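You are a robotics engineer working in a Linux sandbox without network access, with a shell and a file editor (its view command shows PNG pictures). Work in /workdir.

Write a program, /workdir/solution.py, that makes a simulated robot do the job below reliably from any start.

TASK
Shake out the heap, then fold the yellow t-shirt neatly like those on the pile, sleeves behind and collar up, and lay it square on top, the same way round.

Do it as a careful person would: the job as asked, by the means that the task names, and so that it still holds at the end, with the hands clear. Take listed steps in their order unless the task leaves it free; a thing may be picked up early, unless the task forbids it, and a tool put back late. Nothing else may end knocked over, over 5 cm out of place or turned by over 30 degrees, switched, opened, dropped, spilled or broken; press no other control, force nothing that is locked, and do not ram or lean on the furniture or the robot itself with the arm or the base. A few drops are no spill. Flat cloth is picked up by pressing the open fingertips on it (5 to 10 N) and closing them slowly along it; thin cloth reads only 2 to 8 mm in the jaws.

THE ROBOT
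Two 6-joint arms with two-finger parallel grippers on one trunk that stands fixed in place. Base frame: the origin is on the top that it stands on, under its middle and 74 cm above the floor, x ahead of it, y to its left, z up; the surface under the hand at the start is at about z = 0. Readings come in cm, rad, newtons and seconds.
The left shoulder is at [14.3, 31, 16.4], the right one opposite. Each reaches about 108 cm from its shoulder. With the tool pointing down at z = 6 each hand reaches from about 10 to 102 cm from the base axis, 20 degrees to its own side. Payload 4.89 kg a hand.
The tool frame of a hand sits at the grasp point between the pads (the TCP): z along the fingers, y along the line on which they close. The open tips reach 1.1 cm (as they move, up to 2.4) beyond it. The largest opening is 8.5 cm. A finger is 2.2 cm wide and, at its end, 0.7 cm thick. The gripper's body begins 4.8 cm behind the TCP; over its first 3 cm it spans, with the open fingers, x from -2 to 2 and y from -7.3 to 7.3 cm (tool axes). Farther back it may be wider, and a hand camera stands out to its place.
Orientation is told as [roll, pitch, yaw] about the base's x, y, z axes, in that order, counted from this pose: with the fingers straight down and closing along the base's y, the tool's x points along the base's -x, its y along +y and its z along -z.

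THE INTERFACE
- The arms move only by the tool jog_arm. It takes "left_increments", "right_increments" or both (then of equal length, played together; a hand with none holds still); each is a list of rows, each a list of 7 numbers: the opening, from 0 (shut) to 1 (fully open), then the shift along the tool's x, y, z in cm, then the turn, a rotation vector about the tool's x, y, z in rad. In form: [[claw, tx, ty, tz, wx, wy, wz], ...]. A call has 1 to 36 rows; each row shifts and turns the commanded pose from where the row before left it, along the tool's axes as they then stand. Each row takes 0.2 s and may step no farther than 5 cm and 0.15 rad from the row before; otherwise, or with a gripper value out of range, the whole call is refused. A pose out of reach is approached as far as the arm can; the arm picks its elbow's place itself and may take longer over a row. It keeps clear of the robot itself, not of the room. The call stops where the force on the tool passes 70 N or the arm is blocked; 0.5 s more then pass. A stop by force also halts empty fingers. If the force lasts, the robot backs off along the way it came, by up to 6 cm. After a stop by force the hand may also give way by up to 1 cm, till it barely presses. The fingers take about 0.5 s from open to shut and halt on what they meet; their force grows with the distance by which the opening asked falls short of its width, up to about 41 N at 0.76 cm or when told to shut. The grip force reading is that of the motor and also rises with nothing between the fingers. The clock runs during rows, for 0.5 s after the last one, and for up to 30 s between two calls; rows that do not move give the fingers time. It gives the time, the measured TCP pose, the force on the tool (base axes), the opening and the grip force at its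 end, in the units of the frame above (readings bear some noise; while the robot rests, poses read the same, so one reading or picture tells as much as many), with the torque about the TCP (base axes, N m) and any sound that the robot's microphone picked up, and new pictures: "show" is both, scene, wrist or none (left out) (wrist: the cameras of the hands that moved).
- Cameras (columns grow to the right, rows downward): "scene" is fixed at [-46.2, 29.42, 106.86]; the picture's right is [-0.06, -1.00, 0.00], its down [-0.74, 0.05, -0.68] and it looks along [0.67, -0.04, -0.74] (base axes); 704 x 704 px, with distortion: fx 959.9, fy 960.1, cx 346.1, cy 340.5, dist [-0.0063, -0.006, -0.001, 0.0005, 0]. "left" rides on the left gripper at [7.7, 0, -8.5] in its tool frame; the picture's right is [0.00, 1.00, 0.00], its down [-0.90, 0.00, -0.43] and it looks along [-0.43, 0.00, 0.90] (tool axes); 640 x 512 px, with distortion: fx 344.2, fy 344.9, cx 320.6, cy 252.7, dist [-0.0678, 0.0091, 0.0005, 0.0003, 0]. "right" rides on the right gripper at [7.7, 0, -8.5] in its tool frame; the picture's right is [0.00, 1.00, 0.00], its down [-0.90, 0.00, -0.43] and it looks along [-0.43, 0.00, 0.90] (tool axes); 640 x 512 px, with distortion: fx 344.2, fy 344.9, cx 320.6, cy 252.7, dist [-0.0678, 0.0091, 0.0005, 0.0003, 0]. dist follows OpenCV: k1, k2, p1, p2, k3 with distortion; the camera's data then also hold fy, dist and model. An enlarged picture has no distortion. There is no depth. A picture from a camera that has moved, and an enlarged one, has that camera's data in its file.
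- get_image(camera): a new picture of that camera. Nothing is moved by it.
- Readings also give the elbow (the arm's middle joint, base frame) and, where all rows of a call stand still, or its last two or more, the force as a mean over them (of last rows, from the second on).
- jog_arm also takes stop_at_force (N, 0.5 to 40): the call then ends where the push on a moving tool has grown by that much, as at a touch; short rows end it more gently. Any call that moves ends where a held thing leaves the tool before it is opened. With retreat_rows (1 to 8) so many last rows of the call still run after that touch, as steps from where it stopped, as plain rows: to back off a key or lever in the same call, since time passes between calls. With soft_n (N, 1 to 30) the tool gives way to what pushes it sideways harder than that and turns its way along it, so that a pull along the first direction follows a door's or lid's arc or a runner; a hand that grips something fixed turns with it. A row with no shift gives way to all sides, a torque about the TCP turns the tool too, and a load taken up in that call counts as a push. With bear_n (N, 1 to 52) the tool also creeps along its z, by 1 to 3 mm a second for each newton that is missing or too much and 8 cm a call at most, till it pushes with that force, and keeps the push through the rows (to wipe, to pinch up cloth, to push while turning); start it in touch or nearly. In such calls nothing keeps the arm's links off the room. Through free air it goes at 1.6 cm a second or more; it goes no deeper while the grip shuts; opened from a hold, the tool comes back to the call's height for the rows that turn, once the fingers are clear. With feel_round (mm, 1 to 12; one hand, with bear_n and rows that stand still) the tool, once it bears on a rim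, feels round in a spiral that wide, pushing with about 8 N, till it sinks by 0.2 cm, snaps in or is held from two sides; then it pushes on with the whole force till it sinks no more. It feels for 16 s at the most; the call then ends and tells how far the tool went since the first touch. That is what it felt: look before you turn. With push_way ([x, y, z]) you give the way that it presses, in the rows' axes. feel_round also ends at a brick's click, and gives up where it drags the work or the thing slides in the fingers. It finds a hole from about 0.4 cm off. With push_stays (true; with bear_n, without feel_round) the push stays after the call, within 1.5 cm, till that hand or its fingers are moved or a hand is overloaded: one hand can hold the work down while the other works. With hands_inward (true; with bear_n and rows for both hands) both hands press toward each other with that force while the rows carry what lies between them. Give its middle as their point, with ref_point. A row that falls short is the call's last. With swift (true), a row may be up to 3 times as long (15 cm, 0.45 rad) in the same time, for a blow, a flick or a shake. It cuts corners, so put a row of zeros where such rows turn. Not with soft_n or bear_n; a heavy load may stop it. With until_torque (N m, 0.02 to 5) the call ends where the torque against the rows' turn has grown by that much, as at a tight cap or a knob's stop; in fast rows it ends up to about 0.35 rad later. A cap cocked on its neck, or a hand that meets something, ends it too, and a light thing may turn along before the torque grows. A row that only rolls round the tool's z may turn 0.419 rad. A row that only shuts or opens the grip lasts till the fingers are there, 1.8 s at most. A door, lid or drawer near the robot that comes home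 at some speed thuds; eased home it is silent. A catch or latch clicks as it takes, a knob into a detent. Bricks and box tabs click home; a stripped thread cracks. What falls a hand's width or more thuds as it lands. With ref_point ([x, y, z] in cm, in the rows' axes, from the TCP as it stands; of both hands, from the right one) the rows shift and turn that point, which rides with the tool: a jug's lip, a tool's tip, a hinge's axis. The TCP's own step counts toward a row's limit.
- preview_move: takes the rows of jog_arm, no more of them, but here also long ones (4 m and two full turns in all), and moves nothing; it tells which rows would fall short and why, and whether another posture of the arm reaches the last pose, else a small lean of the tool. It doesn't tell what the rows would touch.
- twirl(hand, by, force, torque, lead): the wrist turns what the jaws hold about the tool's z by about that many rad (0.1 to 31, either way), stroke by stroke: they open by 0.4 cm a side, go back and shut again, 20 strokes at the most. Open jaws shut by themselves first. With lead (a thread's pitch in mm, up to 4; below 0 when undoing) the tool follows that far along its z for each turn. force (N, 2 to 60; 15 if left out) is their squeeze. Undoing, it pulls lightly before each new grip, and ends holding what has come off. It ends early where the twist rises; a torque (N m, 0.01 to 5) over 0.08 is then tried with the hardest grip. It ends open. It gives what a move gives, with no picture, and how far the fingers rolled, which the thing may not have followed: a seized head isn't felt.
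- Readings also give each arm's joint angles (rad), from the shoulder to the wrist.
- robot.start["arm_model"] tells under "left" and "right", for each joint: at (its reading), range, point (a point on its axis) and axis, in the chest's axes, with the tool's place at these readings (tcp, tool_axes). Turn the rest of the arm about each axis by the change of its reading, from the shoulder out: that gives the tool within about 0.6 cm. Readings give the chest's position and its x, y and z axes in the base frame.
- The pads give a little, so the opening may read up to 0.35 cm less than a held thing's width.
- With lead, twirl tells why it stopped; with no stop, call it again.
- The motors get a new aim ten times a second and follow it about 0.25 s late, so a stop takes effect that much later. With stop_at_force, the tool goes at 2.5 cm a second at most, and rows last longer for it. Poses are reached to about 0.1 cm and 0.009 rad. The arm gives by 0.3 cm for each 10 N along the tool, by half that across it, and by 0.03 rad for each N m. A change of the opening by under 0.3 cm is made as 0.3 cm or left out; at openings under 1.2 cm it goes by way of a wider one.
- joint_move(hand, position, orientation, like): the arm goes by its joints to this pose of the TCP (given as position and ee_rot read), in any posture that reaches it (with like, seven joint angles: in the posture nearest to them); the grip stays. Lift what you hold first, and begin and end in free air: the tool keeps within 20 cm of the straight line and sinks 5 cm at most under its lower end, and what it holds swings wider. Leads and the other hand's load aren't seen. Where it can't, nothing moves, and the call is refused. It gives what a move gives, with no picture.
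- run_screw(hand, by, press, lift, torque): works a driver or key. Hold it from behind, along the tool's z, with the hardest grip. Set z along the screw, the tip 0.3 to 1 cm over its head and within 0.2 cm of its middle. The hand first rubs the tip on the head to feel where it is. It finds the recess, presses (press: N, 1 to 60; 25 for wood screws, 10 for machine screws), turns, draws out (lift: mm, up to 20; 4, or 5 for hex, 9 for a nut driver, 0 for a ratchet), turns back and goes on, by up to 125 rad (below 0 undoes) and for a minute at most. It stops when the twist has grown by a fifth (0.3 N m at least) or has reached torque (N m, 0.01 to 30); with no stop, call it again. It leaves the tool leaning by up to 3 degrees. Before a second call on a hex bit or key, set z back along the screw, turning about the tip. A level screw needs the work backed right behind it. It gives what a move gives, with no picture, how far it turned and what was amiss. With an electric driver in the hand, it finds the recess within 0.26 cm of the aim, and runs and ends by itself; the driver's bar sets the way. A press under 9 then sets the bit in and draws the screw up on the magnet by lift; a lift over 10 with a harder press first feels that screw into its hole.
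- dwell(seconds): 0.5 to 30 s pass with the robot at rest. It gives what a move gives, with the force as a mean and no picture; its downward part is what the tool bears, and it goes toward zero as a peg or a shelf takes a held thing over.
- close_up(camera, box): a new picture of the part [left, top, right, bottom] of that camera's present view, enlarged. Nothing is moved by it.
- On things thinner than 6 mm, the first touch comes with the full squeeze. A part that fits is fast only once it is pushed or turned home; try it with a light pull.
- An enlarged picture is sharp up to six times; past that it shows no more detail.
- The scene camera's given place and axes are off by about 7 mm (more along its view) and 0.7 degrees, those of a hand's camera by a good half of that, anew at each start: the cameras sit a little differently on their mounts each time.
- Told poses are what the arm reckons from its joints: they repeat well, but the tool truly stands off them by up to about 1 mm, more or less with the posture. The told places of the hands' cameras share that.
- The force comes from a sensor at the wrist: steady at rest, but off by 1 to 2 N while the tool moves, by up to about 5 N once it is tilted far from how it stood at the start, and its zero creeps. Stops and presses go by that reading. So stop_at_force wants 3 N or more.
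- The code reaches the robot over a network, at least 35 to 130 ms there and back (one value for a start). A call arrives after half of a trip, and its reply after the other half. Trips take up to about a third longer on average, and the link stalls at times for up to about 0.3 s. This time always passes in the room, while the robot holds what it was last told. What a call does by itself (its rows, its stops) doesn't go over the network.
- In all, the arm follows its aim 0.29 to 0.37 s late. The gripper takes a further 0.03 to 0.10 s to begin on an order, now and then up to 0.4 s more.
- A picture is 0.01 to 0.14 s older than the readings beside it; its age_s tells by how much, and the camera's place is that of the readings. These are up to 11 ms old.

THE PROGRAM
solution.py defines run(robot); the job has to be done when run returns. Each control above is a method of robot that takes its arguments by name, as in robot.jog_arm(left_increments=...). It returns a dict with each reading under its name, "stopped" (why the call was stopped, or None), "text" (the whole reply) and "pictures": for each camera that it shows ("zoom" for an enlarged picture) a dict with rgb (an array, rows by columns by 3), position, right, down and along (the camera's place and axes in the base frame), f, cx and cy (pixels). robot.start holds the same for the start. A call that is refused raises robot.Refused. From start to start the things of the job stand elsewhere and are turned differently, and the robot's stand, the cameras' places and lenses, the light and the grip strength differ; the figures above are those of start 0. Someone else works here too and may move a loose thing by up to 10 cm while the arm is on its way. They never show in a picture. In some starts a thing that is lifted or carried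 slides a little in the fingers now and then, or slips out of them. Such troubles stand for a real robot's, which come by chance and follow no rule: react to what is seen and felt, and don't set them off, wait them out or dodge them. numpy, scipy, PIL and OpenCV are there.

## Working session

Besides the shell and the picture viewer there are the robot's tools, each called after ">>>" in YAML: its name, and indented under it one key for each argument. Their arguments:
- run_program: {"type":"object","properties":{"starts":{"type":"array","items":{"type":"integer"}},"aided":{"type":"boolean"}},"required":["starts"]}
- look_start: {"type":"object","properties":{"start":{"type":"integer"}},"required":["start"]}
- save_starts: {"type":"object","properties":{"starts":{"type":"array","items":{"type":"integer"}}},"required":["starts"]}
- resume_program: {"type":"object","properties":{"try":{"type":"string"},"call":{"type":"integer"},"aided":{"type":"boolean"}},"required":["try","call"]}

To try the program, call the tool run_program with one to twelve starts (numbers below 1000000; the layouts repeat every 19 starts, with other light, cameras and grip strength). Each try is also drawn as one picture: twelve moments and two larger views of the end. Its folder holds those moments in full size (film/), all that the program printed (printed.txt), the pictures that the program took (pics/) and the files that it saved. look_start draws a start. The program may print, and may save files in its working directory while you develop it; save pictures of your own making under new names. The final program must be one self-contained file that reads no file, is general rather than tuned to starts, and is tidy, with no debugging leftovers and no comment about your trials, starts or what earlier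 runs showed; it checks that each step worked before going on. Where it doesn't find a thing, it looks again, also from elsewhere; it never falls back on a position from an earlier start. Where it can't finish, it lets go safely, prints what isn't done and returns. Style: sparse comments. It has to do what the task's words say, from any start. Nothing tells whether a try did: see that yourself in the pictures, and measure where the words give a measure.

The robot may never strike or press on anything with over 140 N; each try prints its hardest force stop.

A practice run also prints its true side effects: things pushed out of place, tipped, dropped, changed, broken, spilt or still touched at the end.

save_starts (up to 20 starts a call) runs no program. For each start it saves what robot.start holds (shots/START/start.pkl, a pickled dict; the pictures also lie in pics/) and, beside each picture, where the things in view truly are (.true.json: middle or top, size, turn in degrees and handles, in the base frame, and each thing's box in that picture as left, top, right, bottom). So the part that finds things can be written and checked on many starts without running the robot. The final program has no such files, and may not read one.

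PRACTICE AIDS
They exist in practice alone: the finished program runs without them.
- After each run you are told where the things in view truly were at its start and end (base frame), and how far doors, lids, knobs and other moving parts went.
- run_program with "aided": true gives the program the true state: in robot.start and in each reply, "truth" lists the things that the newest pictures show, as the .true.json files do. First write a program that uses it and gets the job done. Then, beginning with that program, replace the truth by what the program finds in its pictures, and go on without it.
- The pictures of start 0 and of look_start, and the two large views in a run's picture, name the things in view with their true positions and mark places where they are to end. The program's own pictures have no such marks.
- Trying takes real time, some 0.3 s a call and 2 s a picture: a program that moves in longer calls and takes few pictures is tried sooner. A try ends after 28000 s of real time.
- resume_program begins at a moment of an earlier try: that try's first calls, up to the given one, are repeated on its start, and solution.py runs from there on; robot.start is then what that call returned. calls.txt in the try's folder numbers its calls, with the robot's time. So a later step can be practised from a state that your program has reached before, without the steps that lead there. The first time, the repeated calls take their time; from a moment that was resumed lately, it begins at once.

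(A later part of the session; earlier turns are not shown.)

```bash
cd /workdir && wc -l src/*.py && cat src/c_job.py
```

```text
   392 src/a_motion.py
   324 src/a_motion_old.py
   332 src/b_see.py
    75 src/b_see_old.py
   113 src/base.py
   675 src/c_job.py
    57 src/dbg.py
    50 src/dbg_old.py
    14 src/e1.py
    69 src/e10.py
    74 src/e11.py
    75 src/e12.py
    63 src/e13.py
    73 src/e14.py
   116 src/e15.py
    24 src/e2.py
    39 src/e3.py
    68 src/e4.py
    20 src/e5.py
    23 src/e6.py
    52 src/e7.py
    20 src/e8.py
    35 src/e9.py
    29 src/ex.py
    47 src/ex2.py
    17 src/x0.py
    36 src/x1.py
    13 src/x2.py
    44 src/x3.py
    23 src/x4.py
    52 src/x5.py
  3044 total


# ---------------------------------------------------------------- the job

SIDE = {"left": 1, "right": -1}
FORCE = {}  #dbg
def forced(tag):  #dbg
    import os; n = os.getcwd().split("start")[-1]; return n.isdigit() and FORCE.get(int(n)) == tag and FORCE.pop(int(n))  #dbg
PATIENCE = 720  # seconds after which no new effort is begun
HALF_SPAN = 7.2  # half the distance between the hands on the folded shirt
PARK = {"left": (vec(32, 32, 58), tool(-20, 5), 0.5), "right": (vec(38, -22, 38), tool(10, -5), 0.5)}


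class Grip:
    """A pinch from above: where, with which tool axes, how it sweeps inward while it shuts, and how high the cloth and its support are."""

    def __init__(self, centre, axes, inward, sweep=0.0, height=0.7, floor=0.0):
        self.centre, self.axes, self.inward, self.sweep, self.height, self.floor = centre, axes, inward, sweep, height, floor

    def over(self):
        return at(self.centre, self.height + 1) - 11 * self.axes[:, 2], self.axes, 0.5

    def down(self, opening=4.2):
        rise = self.height + 0.2 + 1.1 * abs(self.axes[2, 0]) + opening / 2 * abs(self.axes[2, 1])
        return at(self.centre, rise) - tip_reach(opening) * self.axes[:, 2], self.axes, opening / FULL_OPENING

    def way(self):
        low = tips(at(self.centre, self.floor + 0.3), self.axes, 0.5)
        return [self.over(), blend(self.over(), low, 0.6), low]


def over_fold(frame, s, lean=12):
    """Axes of a tool that closes along the frame, with its camera on the outer side."""
    return tool(heading(frame.axis) - 90 * s, lean)


def closing_along(way, slack=(0, -20, 20), leans=(0, -15, 15, -30, 30, -42, 42)):
    """Cost and axes of tools that close about along a level direction."""
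    yaws = [(abs(off), wrap(heading(way) + off + flip)) for off in slack for flip in (-90, 90)]
    return [(off / 30 + abs(lean) / 25 + abs(yaw) / 300, tool(yaw, lean)) for off, yaw in yaws for lean in leans]


class Job:
    def __init__(self, robot):
        self.hands = Hands(robot)
        self.lane, self.creased = 19.0, False
        self.chance = np.random.default_rng(0)

    # ------------------------------------------------------------ looking

    def view(self, hand, z=0.6):
        return Plan(self.hands.picture(hand), z, self.hands.walls)

    def withdraw(self):
        H = self.hands
        if any(H.claw[h] < 0.25 for h in HANDS):
            H.play({h: [(*H.pose(h)[:2], max(0.35, H.claw[h]))] for h in HANDS})
        low = [h for h in HANDS if H.position(h)[2] < 11]
        if low:
            H.play(H.trace({h: [(H.position(h) - 4 * H.axes(h)[:, 2] + 2 * UP,), (H.position(h) - 7 * H.axes(h)[:, 2] + 5 * UP,)] for h in low}))

    def look(self, z=0.6):
        """The shirt from above, with both hands out of the way."""
        H = self.hands
        self.withdraw()
        shirt = None
        for hand, x, y, lean in (("left", 42, self.lane - 1, -14), ("left", 40, 34, -20), ("right", 42, -14, -20), ("left", 42, 12, -30)):
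            H.travel({hand: (vec(x, y, 50), tool(0, lean), 1.0), OTHER[hand]: PARK[OTHER[hand]]})
            shirt = self.view(hand, z).cloth() or shirt
            if shirt and shirt.whole:
                break
        if not shirt:
            raise Trouble("the yellow shirt is not to be seen")
        keep(H, shirt, "look")  #dbg
        if H.pile and self.pile_moved(shirt.plan):
            self.find_pile()
        return shirt

    def pile_moved(self, plan):
        pile = self.hands.pile
        top = plan.coloured()
        return top and np.mean(pile.outside(np.c_[plan.raised(top.points, pile.shape.plan.z), np.zeros(len(top.points))]) > 2) > 0.05

    def aim(self, hands, target, height, offsets=((0, 0), (6, 0), (0, 6), (6, 6), (11, 0), (3, 12), (11, 8))):
        """Puts a hand's camera about above a place, with the fingers out of the picture's middle; tells which hand."""
        H, found = self.hands, []
        for hand in hands:
            options = []
            for offset in offsets:
                for yaw in (0, 30, -30, 60, -60, 90, -90):
                    for lean in (-12, -24):
                        R = tool(yaw, lean)
                        p = at(target + offset, height) - R @ vec(7.7, 0, -8.5)
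                        options.append((np.linalg.norm(offset) / 4 + abs(yaw) / 90 + abs(lean + 12) / 30, [(p, R, 1.0)]))
            ways, room = H.choose({hand: options}, 3)
            found.append((room, hand, ways[hand][0]))
            if room > 2:
                break
        _, hand, pose = max(found, key=lambda f: f[0])
        H.travel({hand: pose})
        return hand

    def pile_top(self, near):
        """The top shirt of the pile, seen from right above."""
        H = self.hands
        z = H.pile.shape.plan.z if H.pile else 6.0
        for _ in range(3):
            self.aim(["right"], near, 44 + z)
            top = self.view("right", z).coloured()
            if not top:
                return None
            near = top.middle
            if top.whole and np.linalg.norm(near - top.plan.eye[:2]) < 15:
                break
        return top

    def find_pile(self, near=None):
        H = self.hands
        near = H.pile.frame.origin if H.pile else near
        for place in ([] if near is None else [near]) + [vec(24, -22), vec(36, -34), vec(36, -4)]:
            top = self.pile_top(place)
            if top:
                break
        else:
            raise Trouble("the pile is not to be seen")
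        if not H.pile:
            H.travel({"right": (H.position("right") + vec(6, 17, 0), H.axes("right"), 1.0)})
            aside = self.view("right", top.plan.z).coloured()
            if not aside or np.linalg.norm(aside.middle - top.middle) > 5:
                raise Trouble("the pile is not to be seen from two sides")
            top = Plan(top.plan.picture, height_of(top, aside), H.walls).coloured() or top
        H.pile = Pile(top)
        keep(H, top, "pile")  #dbg
        print("pile", H.pile.frame.origin.round(1), round(heading(H.pile.frame.axis), 1), np.round([H.pile.length, H.pile.width, H.pile.top], 1))  #dbg
        self.lane = float(np.clip(self.pile_edge(19, 31) + 26, 18.5, max(18.5, min(24, H.walls[1] - 35.5))))

    def pile_edge(self, near, far):
        """How far to the left the pile reaches between two values of x."""
        outline = self.hands.pile.shape.outline
        return outline[(outline[:, 0] > near) & (outline[:, 0] < far), 1].max(initial=-30)

    def survey(self):
        H = self.hands
        H.travel({"left": (vec(42, 20, 54), tool(0, -12), 1.0), "right": PARK["right"]})
        picture = H.picture("left")
        H.walls = Plan(picture, 0, H.walls).walls()
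        print("walls", H.walls.round(1))  #dbg
        plan = Plan(picture, 5, H.walls)
        heap, pile = plan.cloth(), plan.coloured()
        self.find_pile(pile and pile.middle)
        return heap or self.look(5)

    # ------------------------------------------------------------ gripping

    def plan(self, options, enough=2.0, others=()):
        """Of each hand's (cost, way, grip) options the best, as ways and grips; where that is tight, other sets are tried."""
        best = None
        for choices in chain([options], others):
            ways, room = self.hands.choose(choices, enough)
            if not best or room > best[0] + 0.3:
                best = room, ways, {h: next(o[2] for o in choices[h] if o[1] is ways[h]) for h in choices}
            if room > 0.3:
                break
        if best[0] < -0.3:
            raise Trouble("the arms cannot reach there")
        return best[1:]

    def pinch(self, grips, opening=4.2, force=8, lead=1, settle=4):
        """Presses the open fingertips on the cloth and shuts them slowly, `lead` rows behind the sweep; a miss is tried again farther in."""
        H = self.hands
        H.travel({h: grip.over() for h, grip in grips.items()})
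        for _ in range(3):
            H.go({h: [grip.down(opening)] for h, grip in grips.items()}, 3.5)
            shut = np.r_[np.zeros(settle), np.linspace(0, 1, 7)[1:], 1, 1]
            rows = {h: [(H.position(h) + 0.06 * (i % 2) * H.axes(h)[:, 0] + at(grip.inward, 0) * grip.sweep * swept, H.axes(h), (1 - k) * opening / FULL_OPENING)
                        for i, (k, swept) in enumerate(zip(shut, np.r_[shut[lead:], np.ones(lead)]))] for h, grip in grips.items()}
            if not H.play(rows, bear_n=force):
                H.play({h: [H.pose(h)[:2] + (0,)] for h in grips})
            note(H, "pinched")  #dbg
            grips = {h: Grip(g.centre + 0.6 * g.inward, g.axes, g.inward, 0.6 * g.sweep, g.height) for h, g in grips.items() if H.width(h) < 0.15}
            if not grips:
                return
            H.go({h: [(H.position(h) - 2 * H.axes(h)[:, 2], None, 0.5)] for h in grips})
            opening += 0.4
        raise Trouble("the fingers did not catch the cloth")

    def carry(self, ways, step=3.5):
        """Goes along the ways from where the hands are shut in them, and pauses where they open."""
        shut = [i for i, pose in enumerate(next(iter(ways.values()))) if pose[2] == 0]
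        first, last = shut[0], shut[-1] + 1
        self.hands.go({h: way[first:last] for h, way in ways.items()}, step)
        note(self.hands, "carried")  #dbg
        self.hands.go({h: [way[last], (None,), *way[last + 1:]] for h, way in ways.items()}, 3)

    def shake(self, hands, depth):
        H = self.hands
        H.play({h: [(H.position(h) - depth * k * UP, H.axes(h), 0) for k in (1, 0, 1, 0, 0)] for h in hands}, swift=True)

    def take_heap(self, heap):
        """Takes the heap by its top, or presses on it and pinches if it is low; tells with which hand."""
        H = self.hands
        for _ in range(4):
            middle = heap.middle
            floor = H.pile.top * (H.pile.outside(at(middle, 0)) < 2)
            tools = [(lean / 25 + abs(yaw - 20) / 60, tipped(tool(yaw), direction(way), lean))
                     for yaw, (lean, way) in product((20, 50, -10, -40), [(0, 0), *product((12, 24, 36), range(0, 360, 45))])]
            options = [(cost, [(at(middle, floor + 9.5) - k * R[:, 2], R, 0.7) for k in (9, 0)], None) for cost, R in tools]
            for hand in HANDS[::1 if middle[1] > 0 else -1]:
                H.travel({OTHER[hand]: PARK[OTHER[hand]]})
                ways, room = H.choose({hand: options})
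                if room > 0.3:
                    break
            way = ways[hand]
            H.travel({hand: (way[0][0] + 8 * UP, way[0][1], 1.0)})
            seen = self.view(hand, 5).cloth()
            keep(H, seen, "heap")  #dbg
            if seen and np.linalg.norm(seen.middle - middle) < 5:
                H.go({hand: way})
                H.play({hand: [(*H.pose(hand)[:2], 0)]})
                note(H, "top")  #dbg
                if not H.holds(hand):
                    grips = [(cost, Grip(middle, R, vec(0, 0), height=floor + 4, floor=floor)) for cost, R in tools]
                    self.pinch(self.plan({hand: [(cost, grip.way(), grip) for cost, grip in grips]})[1], force=6, settle=18)
                return hand
            heap = self.look(5)
        raise Trouble("the heap does not stay where it was seen")

    def corner_options(self, hand, shirt, corner, extra=0.0):
        inward = shirt.inward(corner, 5)
        tools = closing_along(perp(inward), (0, -25, 25, -50, 50, 75, -75), (0, -20, 20, -35, 35))
        grips = [(cost + extra, Grip(corner + 2.5 * inward, R, inward, height=1.0)) for cost, R in tools]
        return [(cost, grip.way() + [(vec(45, 20 * SIDE[hand], 35), *self.hoist(hand)[0][1:])], grip) for cost, grip in grips]

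    def take_corner(self, hand, shirt, merit):
        """Pinches a corner of the outline that has a high merit and is within reach; tells where."""
        merit = merit + 1.5 * np.minimum(shirt.sharpness(10), 1.3)
        peaks = np.flatnonzero(merit == ndimage.maximum_filter1d(merit, 33, mode="wrap"))
        options = [o for i in peaks[np.argsort(-merit[peaks])][:3]
                   for o in self.corner_options(hand, shirt, shirt.outline[i], 1.5 * (merit.max() - merit[i]))]
        grips = self.plan({hand: options})[1]
        self.pinch(grips, 4.5)
        return grips[hand].centre

    def take_sleeve(self, shirt, hand):
        """Pinches what is most like a sleeve: a corner among other corners and notches, away from the far ends."""
        bends = ndimage.uniform_filter1d(np.abs(shirt.sharpness(10)), 121, mode="wrap")
        ends = np.array([shirt.farthest(vec(0.8, s)) for s in (1, -1)])
        free = np.linalg.norm(shirt.outline[:, None] - ends, axis=2).min(1) > 9
        self.take_corner(hand, shirt, 5 * bends + 4 * free + shirt.outline @ self.chance.normal(0, 0.015, 2))

    def take_pair(self, shirt):
        """Pinches two corners far apart; tells whether there were such."""
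        pairs = [np.array(pair) for pair in permutations(shirt.corners(), 2) if pair[0][1] > pair[1][1] + 10]
        spans = [np.linalg.norm(pair[0] - pair[1]) for pair in pairs]
        wide = [pairs[i] for i in np.argsort(spans)[::-1][:4] if spans[i] > max(42, max(spans) - 5)]
        print("    pairs", [(p.round(1).tolist(), np.linalg.norm(p[0] - p[1]).round(1)) for p in wide])  #dbg
        options = ({h: self.corner_options(h, shirt, corner) for h, corner in zip(HANDS, pair)} for pair in wide)
        try:
            grips = self.plan(next(options), others=options)[1]
        except (Trouble, StopIteration):
            return False
        self.pinch(grips, 4.5)
        return True

    # ------------------------------------------------------------ shaking out

    @staticmethod
    def hoist(hand):
        return [(vec(45, 5, 35), tool(-30 * SIDE[hand], 10), 0), (vec(47, 3, 66), tool(-50 * SIDE[hand], 45), 0)]

    def pass_on(self, holder, taker, short=False):
        """Hangs the shirt up, shakes it and lays it in a line; the taker pinches the far end. Tells the line's length."""
        H, s, free = self.hands, SIDE[taker], OTHER[holder]
        ways = {holder: [(None,), H.backed(holder, 14)] + self.hoist(holder)}
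        if H.claw[free] == 0:
            ways[free] = [(H.position(free) - 6 * H.axes(free)[:, 2], None, 0.6), blend(H.pose(free), PARK[free], 0.7), PARK[free]]
        H.go(ways)
        self.shake([holder], 12)
        high, low = tool(-55 * SIDE[holder], 45), tool(-20 * SIDE[holder])
< truncated lines 313-463 >
...R, 0.0) for cost, R in closing_along(crease.axis, (0,), (0, -20, 20))]
        low = (2.3 if sleeve else 1.6) + 0.8 * (s > 0)
        for (cost, R, sweep), (extra, edge) in product(tools, edges):
            grip = Grip(edge - (1.0 if sweep else 2.2) * out, R, -out, sweep, 1.2 if sleeve else 0.7)
            r = (grip.centre - crease.origin) @ out - sweep
            pivot = grip.centre - (sweep + r) * out
            r = max(r, 3.5)
            arc = [(r * u, 1.2 + r * z) for u, z in ((0.87, 0.42), (0.5, 0.8), (0, 1), (-0.38, 0.87), (-0.77, 0.5))]
            arc += [(-r - 0.3, low + 0.5), (-r, low)]
            for share in (1, 0.5, 0):
                way = [tips(at(pivot + u * out, z), tipped(R, out, share * roll)) for (u, z), roll in zip(arc, (-5, 0, 8, 16, 24, 32, 35))]
                # The opened fingers brush on, which lays the gripped edge flat.
                way += [tips(at(pivot - (r + u) * out, low + z), way[-1][1], 0.3) for u, z in ((0, 0), (3, 0.5), (4, 8))]
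                options.append((cost + (1 - share) * (1 if sleeve else 3) + extra, grip.way() + way, grip))
        return options

    def fold_side(self, shirt, frame, s):
        """Turns one side with its sleeve over; gives the crease. That runs inward, since the hem half widens again when it hangs."""
        H = self.hands
        a, b = frame.local(shirt.outline).T
        b = s * b
        end = min(np.median(a[(a > 35) & (np.abs(b) < 9)]) - 2.5, (H.walls[0] - 7.5 - frame.place((0, s * HEM[1]))[0]) / frame.axis[0])
        spots = [np.argmax(np.where(np.abs(a - station) < 1, b, -99)) for station in (10, 12.5, 15, 17.5)]
        # A sleeve that is turned far under would reach out beyond a wide crease.
        line = H.pile.width / 2 - np.clip(19.3 - b[spots[1]], 0.4, 1.1)
        top, bottom = frame.place([(12.5, s * line), (44, s * (H.pile.width / 2 - 2.6))])
        crease = Frame(top, bottom - top)
        cuff = [(0.3 * abs(a[i] - 12.5) + 0.3 * (b.max() - b[i]), shirt.outline[i]) for i in spots]
        sleeve = self.turning(crease, s, cuff, True)
        hem = self.turning(crease, s, [(0, frame.place((end, s * b[np.abs(a - end) < 1].max())))], False)
        ways, grips = self.plan({"left": sleeve, "right": hem}, 1.3, [{"left": hem, "right": sleeve}, {"left": sleeve}])
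        print("    line", round(line, 1), "sleeve", b[spots].round(1))  #dbg
        for h in ways: print("   ", h, grips[h].centre.round(1), euler(grips[h].axes), euler(ways[h][-1][1]))  #dbg
        self.pinch(grips)
        self.creased = True
        self.carry(ways)
        return crease

    def tuck_in(self, tip, out, excess):
        """Takes a sleeve's tip by its top layer and moves it onto the folded side."""
        options = []
        for cost, R in closing_along(perp(out), (0, -20, 20), (0, -20, 20, -35, 35)):
            grip = Grip(tip - 4 * out, R, -out, height=2.5)
            way = [tips(at(grip.centre - u * out, z), R, claw) for u, z, claw in
                   ((1, 5, 0), (excess + 3.5, 5, 0), (excess + 4, 3.5, 0), (excess + 4, 3.5, 0.3), (excess + 5, 10, 0.3))]
            options.append((cost, grip.way() + way, grip))
        ways, grips = self.plan({"left": options}, 1.3)
        self.pinch(grips, 3.4, 5)
        self.carry(ways)

    def fold_sides(self, shirt, frame):
        stations = np.arange(-6, 32)
        for s in (-1, 1):
            outline = frame.local(shirt.outline[::4])
            fixed = outline[(np.abs(outline[:, 1]) < 6) & (outline[:, 0] < 5) | (s * outline[:, 1] < -6) & (outline[:, 0] < 43)]
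            crease = self.fold_side(shirt, frame, s)
            for tucked in (False, True):
                shirt = self.look(1.3)
                edge = s * flanks(shirt, crease, stations)[s > 0]
                bulge = (edge - np.median(edge[(stations > 8) & (stations < 20)]))[stations < 10]
                print("    side", s, "edge", edge[::3].round(1), "bulge", bulge.max().round(1), "hem", frame.local(shirt.outline)[:, 0].max().round(1), frame.origin.round(1), round(heading(frame.axis), 1))  #dbg
                if edge.min() < -3.5 or np.median(edge) > 1.8 or edge.max() > (2.0 if tucked else 4.5):
                    raise Trouble("a side did not fold over neatly")
                if tucked or bulge.max() < 1.4:
                    break
                i = np.argmax(bulge)
                self.tuck_in(crease.place((stations[i], s * edge[i])), s * crease.side, bulge[i])
            frame = shirt.fit(frame, fixed)
            if forced(s): raise Trouble("forced")  #dbg
        return shirt, frame

    def fold_up(self, shirt, frame):
        """Carries the hem over towards the collar."""
        H = self.hands
        a, b = frame.local(shirt.points).T
        hem = min(np.percentile(a[np.abs(b - 5 * s) < 2], 99) for s in (1, -1))
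        station = min(hem - 1.7, (H.walls[0] - 6.3 - frame.origin[0]) / frame.axis[0])
        edges = flanks(shirt, frame, [station])
        options = {}
        for h, s in SIDE.items():
            # The tool is rolled so that its outer finger runs on the table and scoops up all layers.
            centre = frame.place((station, edges[s > 0][0] - 0.7 * s))
            grips = [(abs(off) / 20 + lean / 30 + abs(roll - 22) / 6,
                      Grip(centre, tipped(tool(heading(frame.axis) + off, lean), -s * frame.side, roll), -s * frame.side, 0.9, 0.8))
                     for off, lean, roll in product((0, 15, -15), (20, 27, 34), (10, 16, 22, 27))]
            options[h] = [(cost, grip.way() + [tips(at(centre + grip.sweep * grip.inward, 0.5), grip.axes)], grip) for cost, grip in grips]
        grips = self.plan(options)[1]
        for h in grips: print("   ", h, grips[h].centre.round(1), euler(grips[h].axes))  #dbg
        # The stiff layers take up some length in the fold and in a bend ahead of the fingers.
        travel = 2 * (station - H.pile.length - 4.6) + HEM[0] - hem
        held = {h: frame.local(grip.centre + grip.sweep * grip.inward) for h, grip in grips.items()}
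        half = (held["left"][1] - held["right"][1]) / 2
        for h, s in SIDE.items():
            end = vec(held[h][0] - travel, s * half + b[(a > 5) & (a < 20)].mean())
            options[h] = []
            for off, lean, roll in product((0, 15, -15), (15, 0, -15, -30), (10, 18, 26)):
                Q = tipped(tool(heading(frame.axis) + off, lean), -s * frame.side, roll)
                way = [tips(at(frame.place(held[h] + (end - held[h]) * (1 - np.cos(np.pi * u)) / 2), 1.5 + 3 * u + 0.3 * travel * np.sin(np.pi * u)),
                            turned(grips[h].axes, Q, u)) for u in np.linspace(0, 1, 7)[1:]]
                way += [tips(at(frame.place(end + (k, 0)), z), Q, 0.3) for k, z in ((0, 4.5), (0, 10), (4, 14))]
                options[h].append((abs(off) / 20 + (15 - lean) / 30 + roll / 30, way, None))
        ways = self.plan(options, 1.5)[0]
        print("    land", [euler(ways[h][-1][1]) for h in HANDS])  #dbg
        self.pinch(grips, force=10)
        self.carry(ways)
        packet = self.look(2.0)
        a, b = frame.local(packet.points).T
        print("    packet a", np.percentile(a, [0, 99.5]).round(1), "b", np.percentile(b, [1, 99]).round(1), "nose", [np.percentile(a[np.abs(b - 6.5 * s) < 1.5], 99).round(1) for s in (1, -1)], "hem", hem.round(1), "station", round(station, 1))  #dbg
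        if abs(np.ptp(a) - H.pile.length + 1) > 4.5 or np.ptp(b) > H.pile.width + 2.5:
            raise Trouble("the hem did not fold up neatly")
        if forced("hem"): raise Trouble("forced")  #dbg
        return packet

    # ------------------------------------------------------------ stacking

    def hanging_middle(self, length):
        """The b, in the pile's frame, midway between the lower corners of the packet that hangs from the hands."""
        H, edges = self.hands, []
        for h, s in SIDE.items():
            plan = self.view(h, H.position(h)[2] - length)
            a, b = np.moveaxis(H.pile.frame.local(plan.xy) - H.pile.frame.local(H.position(h)[:2]), -1, 0)
            seen = largest(plan.yellow() & (np.abs(a) < 7) & (np.abs(b) < 9))
            if not seen.any():
                raise Trouble("the shirt does not hang from the hands")
            edges.append(s * np.max(s * H.pile.frame.local(plan.xy[seen])[:, 1]))
            cv2.imwrite(f"hang{COUNT[0]}_{h}.png", plan.picture["rgb"][..., ::-1]); COUNT[0] += 1  #dbg
        print("    hang edges", np.round(edges, 1), "middle", np.mean(edges).round(1)); tell(H)  #dbg
        return np.mean(edges)

    def lift_packet(self, packet, frame):
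        """Takes the packet by its fold; gives the b of its middle and its length."""
        H = self.hands
        a, b = frame.local(packet.points).T
        middle = np.percentile(b, [2, 98]).mean()
        fold = {s: np.percentile(a[np.abs(b - middle - s * HALF_SPAN) < 1.5], 99) for s in (1, -1)}
        length, options = (fold[1] + fold[-1]) / 2, {}
        for h, s in SIDE.items():
            # The outer finger slides under the fold like a wedge, so that no layer is gathered up alone.
            centre, upright = frame.place((fold[s] - 0.3, middle + s * HALF_SPAN)), over_fold(frame, s)
            options[h] = []
            for tilt, lean in product((32, 26, 20, 12), (12, 4, 20)):
                grip = Grip(centre, tipped(over_fold(frame, s, lean), -frame.axis, tilt), -frame.axis, 1.0, 0.5)
                way = [tips(at(centre - k * frame.axis, z), turned(grip.axes, upright, u))
                       for k, z, u in ((4, 10, 0.3), (7, 20, 0.7), (4, H.pile.top + 24, 1))]
                options[h].append(((32 - tilt) / 5 + abs(lean - 12) / 12, grip.way() + way, grip))
        ways, grips = self.plan(options, 1.5)
        print("    wedge", [euler(grips[h].axes) for h in HANDS])  #dbg
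        self.pinch(grips, force=7, lead=5)
        H.go({h: way[-3:] for h, way in ways.items()}, 3.5)
        return middle, length

    def stack(self, packet, frame):
        """Drapes the packet backwards over the pile, which turns its front up."""
        H = self.hands
        self.find_pile()
        middle, length = self.lift_packet(packet, frame)
        pile, slant = H.pile, 0.0
        front, rear = pile.length / 2, 3.5 - length / 2

        def pose(s, a, z, R, claw=0):
            """With a slant the left hand draws that much harder. Cloth leaves the jaws straight, so a hand that points back stays short."""
            a, z = vec(a, z) + s * slant * unit(vec(a - front, z))
            return tips(at(pile.frame.place((a - 1.3 * R[:2, 2] @ pile.frame.axis, s * HALF_SPAN + middle / 2)), pile.top + z), R, claw)

        for _ in range(2):
            H.go({h: [pose(s, front + 6, 24, over_fold(pile.frame, s))] + [(None,)] * 4 for h, s in SIDE.items()}, 3.5)
            askew = self.hanging_middle(length) - middle / 2 - 0.5
            slant = float(np.clip(slant - askew * HALF_SPAN / length, -1.5, 1.5))
            if abs(askew) < 1:
                break
        print("    slant", round(slant, 2), "hands' middle", round(middle / 2, 1))  #dbg
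        steps = ((front + 3.5, 20.5, 0.2), (front - 0.5, 19, 0.35), (front - 4.5, 17.5, 0.5), (front / 2 - 3, 14.7, 0.68),
                 (-1.5, 12, 0.85), (rear + 2.5, 7, 1), (rear, 3.2, 1))
        options = {}
        for h, s in SIDE.items():
            options[h] = []
            for twist, (lean, way) in product((0, -20, 20), [(0, 0), *product((18, 35, 50), range(-180, 180, 20))]):
                R = tipped(over_fold(pile.frame.moved(degrees=twist), s, 0), direction(way), lean)
                poses = [pose(s, a, z, turned(H.axes(h), R, u)) for a, z, u in steps]
                poses += [pose(s, rear + a, z, R, 0.3) for a, z in ((0, 3.2), (-1, 7.5), (1.5, 14))]
                options[h].append((abs(twist) / 25 + lean / 30, poses, None))
        ways = self.plan(options)[0]
        print("    place", [euler(ways[h][-1][1]) for h in HANDS])  #dbg
        L = H.follow("right", [ways["right"]], 5)[0][0]; print("  shoulder gaps", [(pile.outside(l[1, :1] + np.linspace(0, 1, 9)[:, None] * (l[1, 1:] - l[1, :1]) - 4.5 * UP).min() - 6.2).round(1).item() for l in L])  #dbg
        self.carry(ways, 3)
        H.load = 4.5
        H.go({h: [(H.position(h) + vec(7, 7, 14), None, 1.0)] for h in HANDS})

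    def check_stack(self):
        H, pile = self.hands, self.hands.pile
        H.travel({"left": PARK["left"]})
        shirt = self.view(self.aim(["right"], pile.frame.origin, pile.top + 45), pile.top + 1.5).cloth()
        if not shirt:
            raise Trouble("the shirt is not on the pile")
        keep(H, shirt, "end")  #dbg
        print("  eye off", (shirt.plan.eye[:2] - pile.frame.origin).round(1), "room", H.clearance({"right": [H.pose("right")]}).round(1))  #dbg
        seen = np.percentile(pile.frame.local(shirt.outline), [1, 99], axis=0)
        off = seen - np.outer((-0.5, 0.5), (pile.length, pile.width))
        print("    edges off (rear, right / front, left)", off.round(1).tolist(), "fill", round(shirt.area / np.prod(seen[1] - seen[0]), 2), "print", len(shirt.blots) // 36)  #dbg
        if np.abs(off).max() > 2.5 or np.abs(off[1] - off[0]).max() > 3 or shirt.area < 0.8 * np.prod(seen[1] - seen[0]):
            raise Trouble("the shirt does not lie square on the pile")
        if len(shirt.blots) < 12 * Plan.SCALE ** 2:
            raise Trouble("the shirt does not lie front up on the pile")
        if forced("end"): raise Trouble("forced")  #dbg

    # ------------------------------------------------------------ the whole job

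    def let_go(self):
        """Lowers what is held to the table before the hands open."""
        H = self.hands
        high = [h for h in HANDS if H.holds(h) and H.position(h)[2] > 12]
        try:
            if high:
                H.go({h: [(vec(46, H.position(h)[1], H.position(h)[2]),), (vec(48, H.position(h)[1], 8),)] for h in high})
        except Trouble:
            pass
        self.withdraw()

    def attempt(self, keep_hold, anew):
        H = self.hands
        H.load = 0.0
        holders = [h for h in HANDS if H.holds(h)]
        if holders and keep_hold:
            self.shake_out(holders[0])
        else:
            self.let_go()
        shirt, frame = self.fold_sides(*self.spread(self.look() if H.pile else self.survey(), anew))
        self.stack(self.fold_up(shirt, frame), frame)
        self.check_stack()


def run(robot):
    job, reasons = Job(robot), [None, ""]
    for _ in range(8):
        try:
            job.attempt("slipped" in reasons[-1], reasons[-1] == reasons[-2])
            print("The yellow shirt lies folded on the pile.")
            return
        except (Trouble, robot.Refused) as trouble:
            reasons.append(str(trouble))
            print("Trying again:", trouble)
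            note(job.hands, "trouble")  #dbg
            if job.hands.now["time_s"] > PATIENCE:
                break
    print("Not done: the shirt is not folded on the pile, because", reasons[-1])
    job.let_go()
```

```bash
cd /workdir && cat src/a_motion.py
```

```text
"""Shakes out a heaped t-shirt, folds it and lays it on the pile. Lengths in cm, base frame."""
from itertools import chain, permutations, product

import cv2
import numpy as np
from scipy import ndimage
from scipy.optimize import least_squares
from scipy.spatial.transform import Rotation
from scipy.stats import theilslopes

HANDS = ("left", "right")
OTHER = {"left": "right", "right": "left"}
UP = np.array([0.0, 0.0, 1.0])
DOWN = np.diag([-1.0, 1.0, -1.0])
FULL_OPENING = 8.5


class Trouble(Exception):
    pass


def vec(*values):
    return np.array(values, float)


def at(xy, z):
    return vec(xy[0], xy[1], z)


def unit(v):
    return v / np.maximum(np.linalg.norm(v, axis=-1, keepdims=True), 1e-9)


def perp(v):
    return vec(-v[1], v[0])


def heading(v):
    return float(np.degrees(np.arctan2(v[1], v[0])))


def direction(degrees):
    return vec(np.cos(np.radians(degrees)), np.sin(np.radians(degrees)))


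def wrap(degrees, period=360.0):
    return (degrees + period / 2) % period - period / 2


def spin(axis, angle):
    return cv2.Rodrigues(np.asarray(axis, float) * angle)[0]


def rotvec(R):
    return Rotation.from_matrix(R).as_rotvec()


def tool(yaw=0.0, lean=0.0, roll=0.0):
    """Tool axes: fingers down, leaning by `lean` degrees towards the heading `yaw`, closing across it."""
    return Rotation.from_euler("xyz", [roll, -lean, yaw], degrees=True).as_matrix() @ DOWN


def tipped(R, way, degrees):
    """The same tool with its fingers swung towards the level direction `way`."""
    return spin(np.cross(-UP, at(unit(way), 0)), np.radians(degrees)) @ R


def blend(a, b, t):
    return a[0] + (b[0] - a[0]) * t, turned(a[1], b[1], t), b[2]


def tips(p, R, claw=0.0):
    """The pose that puts the shut fingertips at p."""
    return p - 2.4 * R[:, 2], R, claw


def turned(R, Q, t):
    return spin(rotvec(Q @ R.T), t) @ R


def tip_reach(opening):
    """How far the fingertips stand beyond the TCP."""
    return np.sqrt(5.7 ** 2 - (opening / 2 - 0.6) ** 2) - 3.3


# ---------------------------------------------------------------- arm model

class Arm:
    """Kinematics and a capsule outline of one arm, for many joint settings at once."""
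    JOINTS = [0, 1, 3, 4, 5, 6]
    # base, shoulder, upper arm, elbow, forearm, three wrist links, palm, camera, sensor box, knuckles, fingertips
    RADII = vec(7.2, 6.2, 5.4, 6.0, 4.2, 4.2, 4.2, 4.2, 2.2, 2.2, 2.0, 1.3, 1.0)
    # The room that the robot keeps between the hand's parts and the arm's base, and between them and the forearm.
    GUARD, FOREARM_GUARD = vec(1.0, 1.0, 3.0, 1.3, 2.0, 0.0, 3.2), vec(0.0, 4.0, 0.0, 0.0, 0.0)
    # The room that it keeps between each part and the other arm.
    BERTH = vec(2.5, 2.5, 3.3, 3.8, 2.3, 2.0, 0.5, 0.5, 0.8, 0.8, 0.8, 1.0, 1.0)

    def __init__(self, model, chest):
        self.zero = np.array(model["at"])[self.JOINTS]
        self.limits = np.array(model["range"])[self.JOINTS]
        self.points = np.array(model["point"])[self.JOINTS] + chest
        self.axes = np.array([unit(a) for a in np.array(model["axis"])[self.JOINTS]])
        self.skew = np.array([np.cross(np.eye(3), a) for a in self.axes])
        self.tcp = np.array(model["tcp"]) + chest
        self.tool = Rotation.from_matrix(np.array(model["tool_axes"]).T).as_matrix()

    def forward(self, q):
        angle = (q - self.zero)[..., None, None]
        turns = np.eye(3) + np.sin(angle) * self.skew + (1 - np.cos(angle)) * (self.skew @ self.skew)
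        R, t, points, axes = np.eye(3), np.zeros((len(q), 3)), np.zeros((len(q), 6, 3)), np.zeros((len(q), 6, 3))
        for i in range(6):
            points[:, i], axes[:, i] = R @ self.points[i] + t, R @ self.axes[i]
            R = R @ turns[:, i]
            t = points[:, i] - R @ self.points[i]
        return R @ self.tcp + t, R @ self.tool, points, axes

    def inverse(self, p, R, q):
        for _ in range(10):
            x, Q, points, axes = self.forward(q)
            miss = np.hstack([p - x, 10 * np.cross(Q, R, axis=1).sum(2)])
            if np.abs(miss).max() < 0.1:
                break
            J = np.dstack([np.cross(axes, x[:, None] - points), 20 * axes])
            step = (J @ np.linalg.solve(J.transpose(0, 2, 1) @ J + np.eye(6), miss[..., None]))[..., 0]
            q = np.clip(q + step / np.maximum(1, np.abs(step).max(1, keepdims=True) / 0.4), *self.limits.T)
        return q, np.linalg.norm(miss, axis=1)

    def links(self, q, claw):
        x, R, P, _ = self.forward(q)
        X, Y, Z = R.transpose(2, 0, 1)
        P, claw = P.transpose(1, 0, 2), np.reshape(claw, (-1, 1))
        inward = unit(P[1] - P[0])
        elbow, wrist, palm, heel = P[2] + 13.1 * inward, P[5] - 10 * Z, (3.6 + 1.6 * claw) * Y, (1.5 + 4.0 * claw) * Y
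        return np.array([(P[0] - 16 * UP, P[0] + UP), (P[0], P[1] + 1.5 * inward), (P[1], elbow),
                         (elbow + 1.5 * inward, P[2]), (P[2], P[3]), (P[3] - 1.8 * inward, P[4]),
                         (P[4] - 1.0 * unit(wrist - P[4]), wrist), (wrist - 1.8 * Z, x - 14 * Z),
                         (x - 7 * Z - palm, x - 7 * Z + palm),
                         (x - 12 * Z + 3 * X, x - 10.5 * Z + 9.5 * X),
                         (x - 9.5 * Z - 4.5 * X, x - 13 * Z - 4.5 * X),
                         (x - 3.3 * Z - heel, x - 3.3 * Z + heel), (x - 4.3 * claw * Y, x + 4.3 * claw * Y)]).transpose(2, 0, 1, 3)


MAST = np.array([[(0, 0, 0), (0, 0, 3)], [(-6, 0, 11), (6, 0, 11)], [(-2, 0, 10), (-16, 0, 70)]], float)
MAST_RADII = vec(5.5, 3.0, 2.5)


def gap(A, ra, B, rb):
    """Least distance between two sets of capsules, for each leading index."""
    def dot(u, v):
        return np.einsum("...k,...k", u, v)
    a, b = (A[..., 1, :] - A[..., 0, :])[..., :, None, :], (B[..., 1, :] - B[..., 0, :])[..., None, :, :]
    r = A[..., :, None, 0, :] - B[..., None, :, 0, :]
    aa, bb, ab, ar, br = dot(a, a) + 1e-6, dot(b, b) + 1e-6, dot(a, b), dot(a, r), dot(b, r)
    s = np.clip((ab * br - ar * bb) / (aa * bb - ab * ab), 0, 1)
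    t = np.clip((ab * s + br) / bb, 0, 1)
    s = np.clip((ab * t - ar) / aa, 0, 1)
    return (np.linalg.norm(r + s[..., None] * a - t[..., None] * b, axis=-1) - ra[:, None] - rb).min((-1, -2))


# ---------------------------------------------------------------- moving

READY = {"left": (vec(40, 26, 32), tool(-20, -5), None), "right": (vec(40, -18, 32), tool(20, -5), None)}


class Hands:
    def __init__(self, robot):
        self.robot = robot
        self.now = robot.start
        if "arm_model" not in self.now:  #dbg
            self.now = dict(self.now, arm_model=pickle.load(open("/workdir/shots/14/start.pkl", "rb"))["arm_model"])  #dbg
        chest = vec(*self.now["chest position"])
        self.arms = {h: Arm(self.now["arm_model"][h], chest) for h in HANDS}
        self.claw = {h: float(np.clip(self.width(h) / FULL_OPENING, 0, 1)) for h in HANDS}
        self.walls, self.pile, self.load = vec(99, 99), None, 0.0
        self.snags = {h: [] for h in HANDS}

    def holds(self, hand):
        return self.claw[hand] == 0 and self.width(hand) > 0.11

    def width(self, hand):
        return self.now[hand + "_width"]

    def force(self, hand):
        return vec(*self.now[hand + "_force"])

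    def position(self, hand):
        return vec(*self.now[hand + "_position"])

    def axes(self, hand):
        return Rotation.from_euler("xyz", self.now[hand + "_ee_rot"]).as_matrix() @ DOWN

    def pose(self, hand):
        return self.position(hand), self.axes(hand), self.claw[hand]

    def backed(self, hand, distance):
        """The way point that lies so far back along the fingers."""
        return (self.position(hand) - distance * self.axes(hand)[:, 2],)

    def joints(self, hand):
        return vec(*self.now[hand + "_joint angles"])[Arm.JOINTS]

    def room(self, links):
        """Clearance of one arm from the walls, the table, the pile, the mast and itself."""
        r = Arm.RADII
        pile = np.full(len(links), 99.0)
        if self.pile:
            points = links[:, 1:, :1] + np.linspace(0, 1, 5)[:, None] * (links[:, 1:, 1:] - links[:, 1:, :1])
            # Shoulder and upper arm also keep off what is laid on the pile.
            points[:, :2, :, 2] -= self.load
            pile = (self.pile.outside(points) - r[1:, None]).min((1, 2))
        x, y = self.walls + (-1.5, 1.2)
        rails = np.array([[(*end, z), (x, y, z)] for end in ((x, -90), (-50, y)) for z in (13, 17)])
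        walls = np.minimum((self.walls + (-1, 1.5) - links[:, 2:, :, :2] - r[2:, None, None]).min((1, 2, 3)),
                           gap(links[:, 2:], r[2:], rails, np.full(4, 3.0)))
        return np.min([pile, walls, 4 * walls - 1.5, gap(links[:, 2:], r[2:], MAST, MAST_RADII),
                       (links[:, 3:11, :, 2] - r[3:11, None]).min((1, 2)) + 1.5,
                       gap(links[:, 6:], r[6:] + Arm.GUARD, links[:, :3], r[:3]),
                       gap(links[:, 8:], r[8:] + Arm.FOREARM_GUARD, links[:, 4:5], r[4:5])], 0)

    def follow(self, hand, paths, lead=0):
        """The arm's links along equally long paths, and each path's own clearance (far below zero when out of reach)."""
        arm = self.arms[hand]
        P, R, claw = (np.array([[pose[k] for pose in path] for path in paths]) for k in range(3))
        q = np.tile(self.joints(hand), (len(paths), 1))
        p0, R0, _ = self.pose(hand)
        turn = Rotation.from_matrix(R[:, 0] @ R0.T).as_rotvec()
        for k in np.arange(1, lead) / lead:
            q, _ = arm.inverse(p0 + k * (P[:, 0] - p0), Rotation.from_rotvec(k * turn).as_matrix() @ R0, q)
        settings, misses = [], []
        for i in range(P.shape[1]):
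            q, miss = arm.inverse(P[:, i], R[:, i], q)
            settings.append(q)
            misses.append(miss)
        q, miss = np.stack(settings, 1).reshape(-1, 6), np.stack(misses, 1).ravel()
        links = arm.links(q, claw.ravel())
        slack = np.c_[q - arm.limits[:, 0], arm.limits[:, 1] - q, q[:, 2] - 0.15, 2.66 - q[:, 2], np.abs(np.sin(q[:, 4])) - 0.15].min(1)
        for snag in self.snags[hand]:
            slack = np.minimum(slack, np.abs(q - snag).max(1) / 2 - 0.15)
        room = np.where(miss > 0.5, -20 - miss, np.minimum(self.room(links), 2 + 20 * slack))
        return links.reshape(*claw.shape, *links.shape[1:]), room.reshape(claw.shape).min(1)

    @staticmethod
    def apart(one, other):
        return gap(one, Arm.RADII + Arm.BERTH, other, Arm.RADII + Arm.BERTH).min(-1)

    def clearance(self, paths):
        followed = {h: self.follow(h, [paths.get(h) or [self.pose(h)]]) for h in HANDS}
        return min(*(followed[h][1][0] for h in paths), self.apart(followed["left"][0], followed["right"][0])[0])

    def choose(self, options, enough=2.0):
        """Of each hand's (cost, way) options, those that are cheap and leave room; also how much room."""
        def penalty(room):
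            return 2 * np.maximum(0, enough - room) + 6 * np.maximum(0, 0.6 - room)

        ranked = []
        for h, choices in options.items():
            cost = np.array([choice[0] for choice in choices])
            links, room = self.follow(h, [choice[1] for choice in choices], lead=5)
            if len(options) == 1:
                room = np.minimum(room, self.apart(links, self.follow(OTHER[h], [[self.pose(OTHER[h])]])[0]))
            cost = cost + penalty(room)
            order = np.argsort(cost)[:60]
            ranked.append((order, cost[order], links[order], room[order]))
        picks = np.indices([len(entry[0]) for entry in ranked]).reshape(len(ranked), -1)
        cost = sum(entry[1][pick] for entry, pick in zip(ranked, picks))
        room = np.min([entry[3][pick] for entry, pick in zip(ranked, picks)], 0)
        unchecked = np.full(len(room), len(ranked) > 1)
        while unchecked[np.argmin(cost)]:
            order = np.argsort(cost)
            batch = order[unchecked[order]][:30]
            apart = self.apart(*(entry[2][pick[batch]] for entry, pick in zip(ranked, picks)))
            cost[batch] += penalty(apart)
            room[batch], unchecked[batch] = np.minimum(room[batch], apart), False
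        best = np.argmin(cost)
        print("    choose: room %.1f cost %.1f" % (room[best], cost[best]))  #dbg
        return {h: options[h][entry[0][pick[best]]][1] for h, entry, pick in zip(options, ranked, picks)}, room[best]

    def trace(self, ways, step=4.8, turn=0.145, start=None):
        """Rows of poses through way points (position, axes, claw); what is left out stays as it was."""
        last = {h: self.pose(h) for h in ways} | (start or {})
        paths = {h: [] for h in ways}
        for i in range(max(map(len, ways.values()))):
            goal, rows = {}, 1
            for h, way in ways.items():
                given = (*way[i], None, None) if i < len(way) else (None,) * 3
                goal[h] = tuple(last[h][k] if given[k] is None else given[k] for k in range(3))
                rows = max(rows, np.linalg.norm(goal[h][0] - last[h][0]) / (step[i] if np.ndim(step) else step),
                           np.linalg.norm(rotvec(goal[h][1] @ last[h][1].T)) / turn)
            rows = int(np.ceil(rows))
            for h in ways:
                paths[h] += [blend(last[h], goal[h], k / rows) for k in range(1, rows + 1)]
            last = goal
        return paths

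    def play(self, paths, **options):
        """Runs the rows; tells whether the hands got to their end. A hand that is pushed hard or loses its cloth is trouble."""
        rows = max(map(len, paths.values()))
        holders = [h for h in HANDS if self.holds(h) and all(pose[2] == 0 for pose in paths.get(h, []))]
        most = 3 if options.get("swift") else 1
        for part in np.array_split(np.arange(rows), int(np.ceil(rows / 35))):
            increments = {}
            for h, path in paths.items():
                p, R, _ = self.pose(h)
                increments[h + "_increments"] = table = []
                for i in part:
                    target, axes, self.claw[h] = path[min(i, len(path) - 1)]
                    shift, turn = R.T @ (target - p), rotvec(R.T @ axes)
                    shift *= min(1, 4.99 * most / max(np.linalg.norm(shift), 1e-9))
                    turn *= min(1, 0.1495 * most / max(np.linalg.norm(turn), 1e-9))
                    table.append([float(v) for v in (self.claw[h], *shift, *turn)])
                    p, R = p + R @ shift, R @ spin(turn, 1)
            self.now = self.robot.jog_arm(**increments, **options)
            stopped = self.now["stopped"]
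            if stopped: print("stopped:", stopped[:150])  #dbg
            if stopped and "force" in stopped and "stop_at_force" not in options:
                raise Trouble("a hand ran into something")
            if not all(self.holds(h) for h in holders):
                raise Trouble("the shirt slipped out of a hand")
            if stopped:
                return False
        off = max(np.linalg.norm(self.position(h) - path[-1][0]) for h, path in paths.items())
        if off > 1.5 and "bear_n" not in options: print("fell short", round(off, 1), self.now.get("text", "")[:300])  #dbg
        return off < 1.5 or "bear_n" in options

    def go(self, ways, step=4.8):
        """Steadily through way points; where an arm is held up twice, back along them."""
        paths = self.trace(ways, step)
        room = self.clearance(paths)
        if room < 1.0: print("  tight", round(room, 1), why(self, paths))  #dbg
        if room < min(-1.5, self.clearance({h: [self.pose(h)] for h in ways}) - 1):
            raise Trouble("no clear way for the arms")
        before, done = {h: self.pose(h) for h in ways}, 0
        for _ in range(2):
            if self.play({h: path[done:] for h, path in paths.items()}):
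                return
            off = sum(np.linalg.norm([pose[0] - self.position(h) for pose in path], axis=1) for h, path in paths.items())
            if off[-1] < 3:
                return
            done = int(np.argmin(off))
        self.note_snags({h: path[-1] for h, path in paths.items()})
        self.play({h: [(*pose[:2], self.claw[h]) for pose in path[:done][::-1] + [before[h]]] for h, path in paths.items()})
        raise Trouble("an arm was held up")

    def note_snags(self, goals):
        """Remembers the postures in which arms were held up, so that later ways keep off them."""
        for h, goal in goals.items():
            if np.linalg.norm(self.position(h) - goal[0]) > 1.5:
                self.snags[h].append(self.joints(h))

    def route(self, goals):
        """Legs to one pose for each hand: straight, one hand after the other, or by a detour."""
        routes = [[goals]]
        if len(goals) > 1:
            routes += [[{h: goals[h]} for h in order] for order in (HANDS, HANDS[::-1])]
        routes += [[{h: READY[h] for h in via}, {h: goals.get(h, self.pose(h)) for h in {*goals, *via}}] for via in (HANDS[:1], HANDS[1:], HANDS)]
        routes += [[{h: READY[h]} for h in order] + [{h: goals.get(h, self.pose(h)) for h in HANDS}] for order in (HANDS, HANDS[::-1])]
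        enough, best = min(2.0, self.clearance({h: [self.pose(h)] for h in goals}) - 0.3), None
        for legs in routes:
            paths = self.trace({h: [leg.get(h, (None,)) for leg in legs] for h in HANDS if any(h in leg for leg in legs)}, 8, 0.3)
            room = self.clearance(paths)
            if not best or room > best[0] + 0.3:
                best = room, legs
                worst = paths  #dbg
            if room >= min(enough, self.clearance({h: path[-1:] for h, path in paths.items()}) - 0.3):
                break
        if best[0] < 1: print("  tight travel", round(best[0], 1), why(self, worst))  #dbg
        if best[0] < min(-1.5, enough - 1):
            raise Trouble("no clear way for the arms")
        return best[1]

    def travel(self, goals):
        """Quickly through free air; where an arm is held up, back a little and by another way."""
        for _ in range(3):
            for leg in self.route(goals):
                before = {h: self.pose(h) for h in leg}
                ways = {h: [goal] for h, goal in leg.items()}
                if not (self.play(self.trace(ways, 9, 0.3), swift=True) or self.play(self.trace(ways))):
                    break
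            else:
                return
            self.note_snags(leg)
            self.play(self.trace({h: [blend(self.pose(h), pose, 0.3)] for h, pose in before.items()}))
            self.play(self.trace({h: [blend(self.pose(h), READY[h], 0.5)] for h in before}))
        raise Trouble("an arm was held up")

    def picture(self, camera, box=None):
        if box is None:
            reply = self.robot.get_image(camera=camera)
        else:
            reply = self.robot.close_up(camera=camera, box=[int(v) for v in box])
        self.truth = reply.get("truth")  #dbg
        return reply["pictures"][camera if box is None else "zoom"]
```

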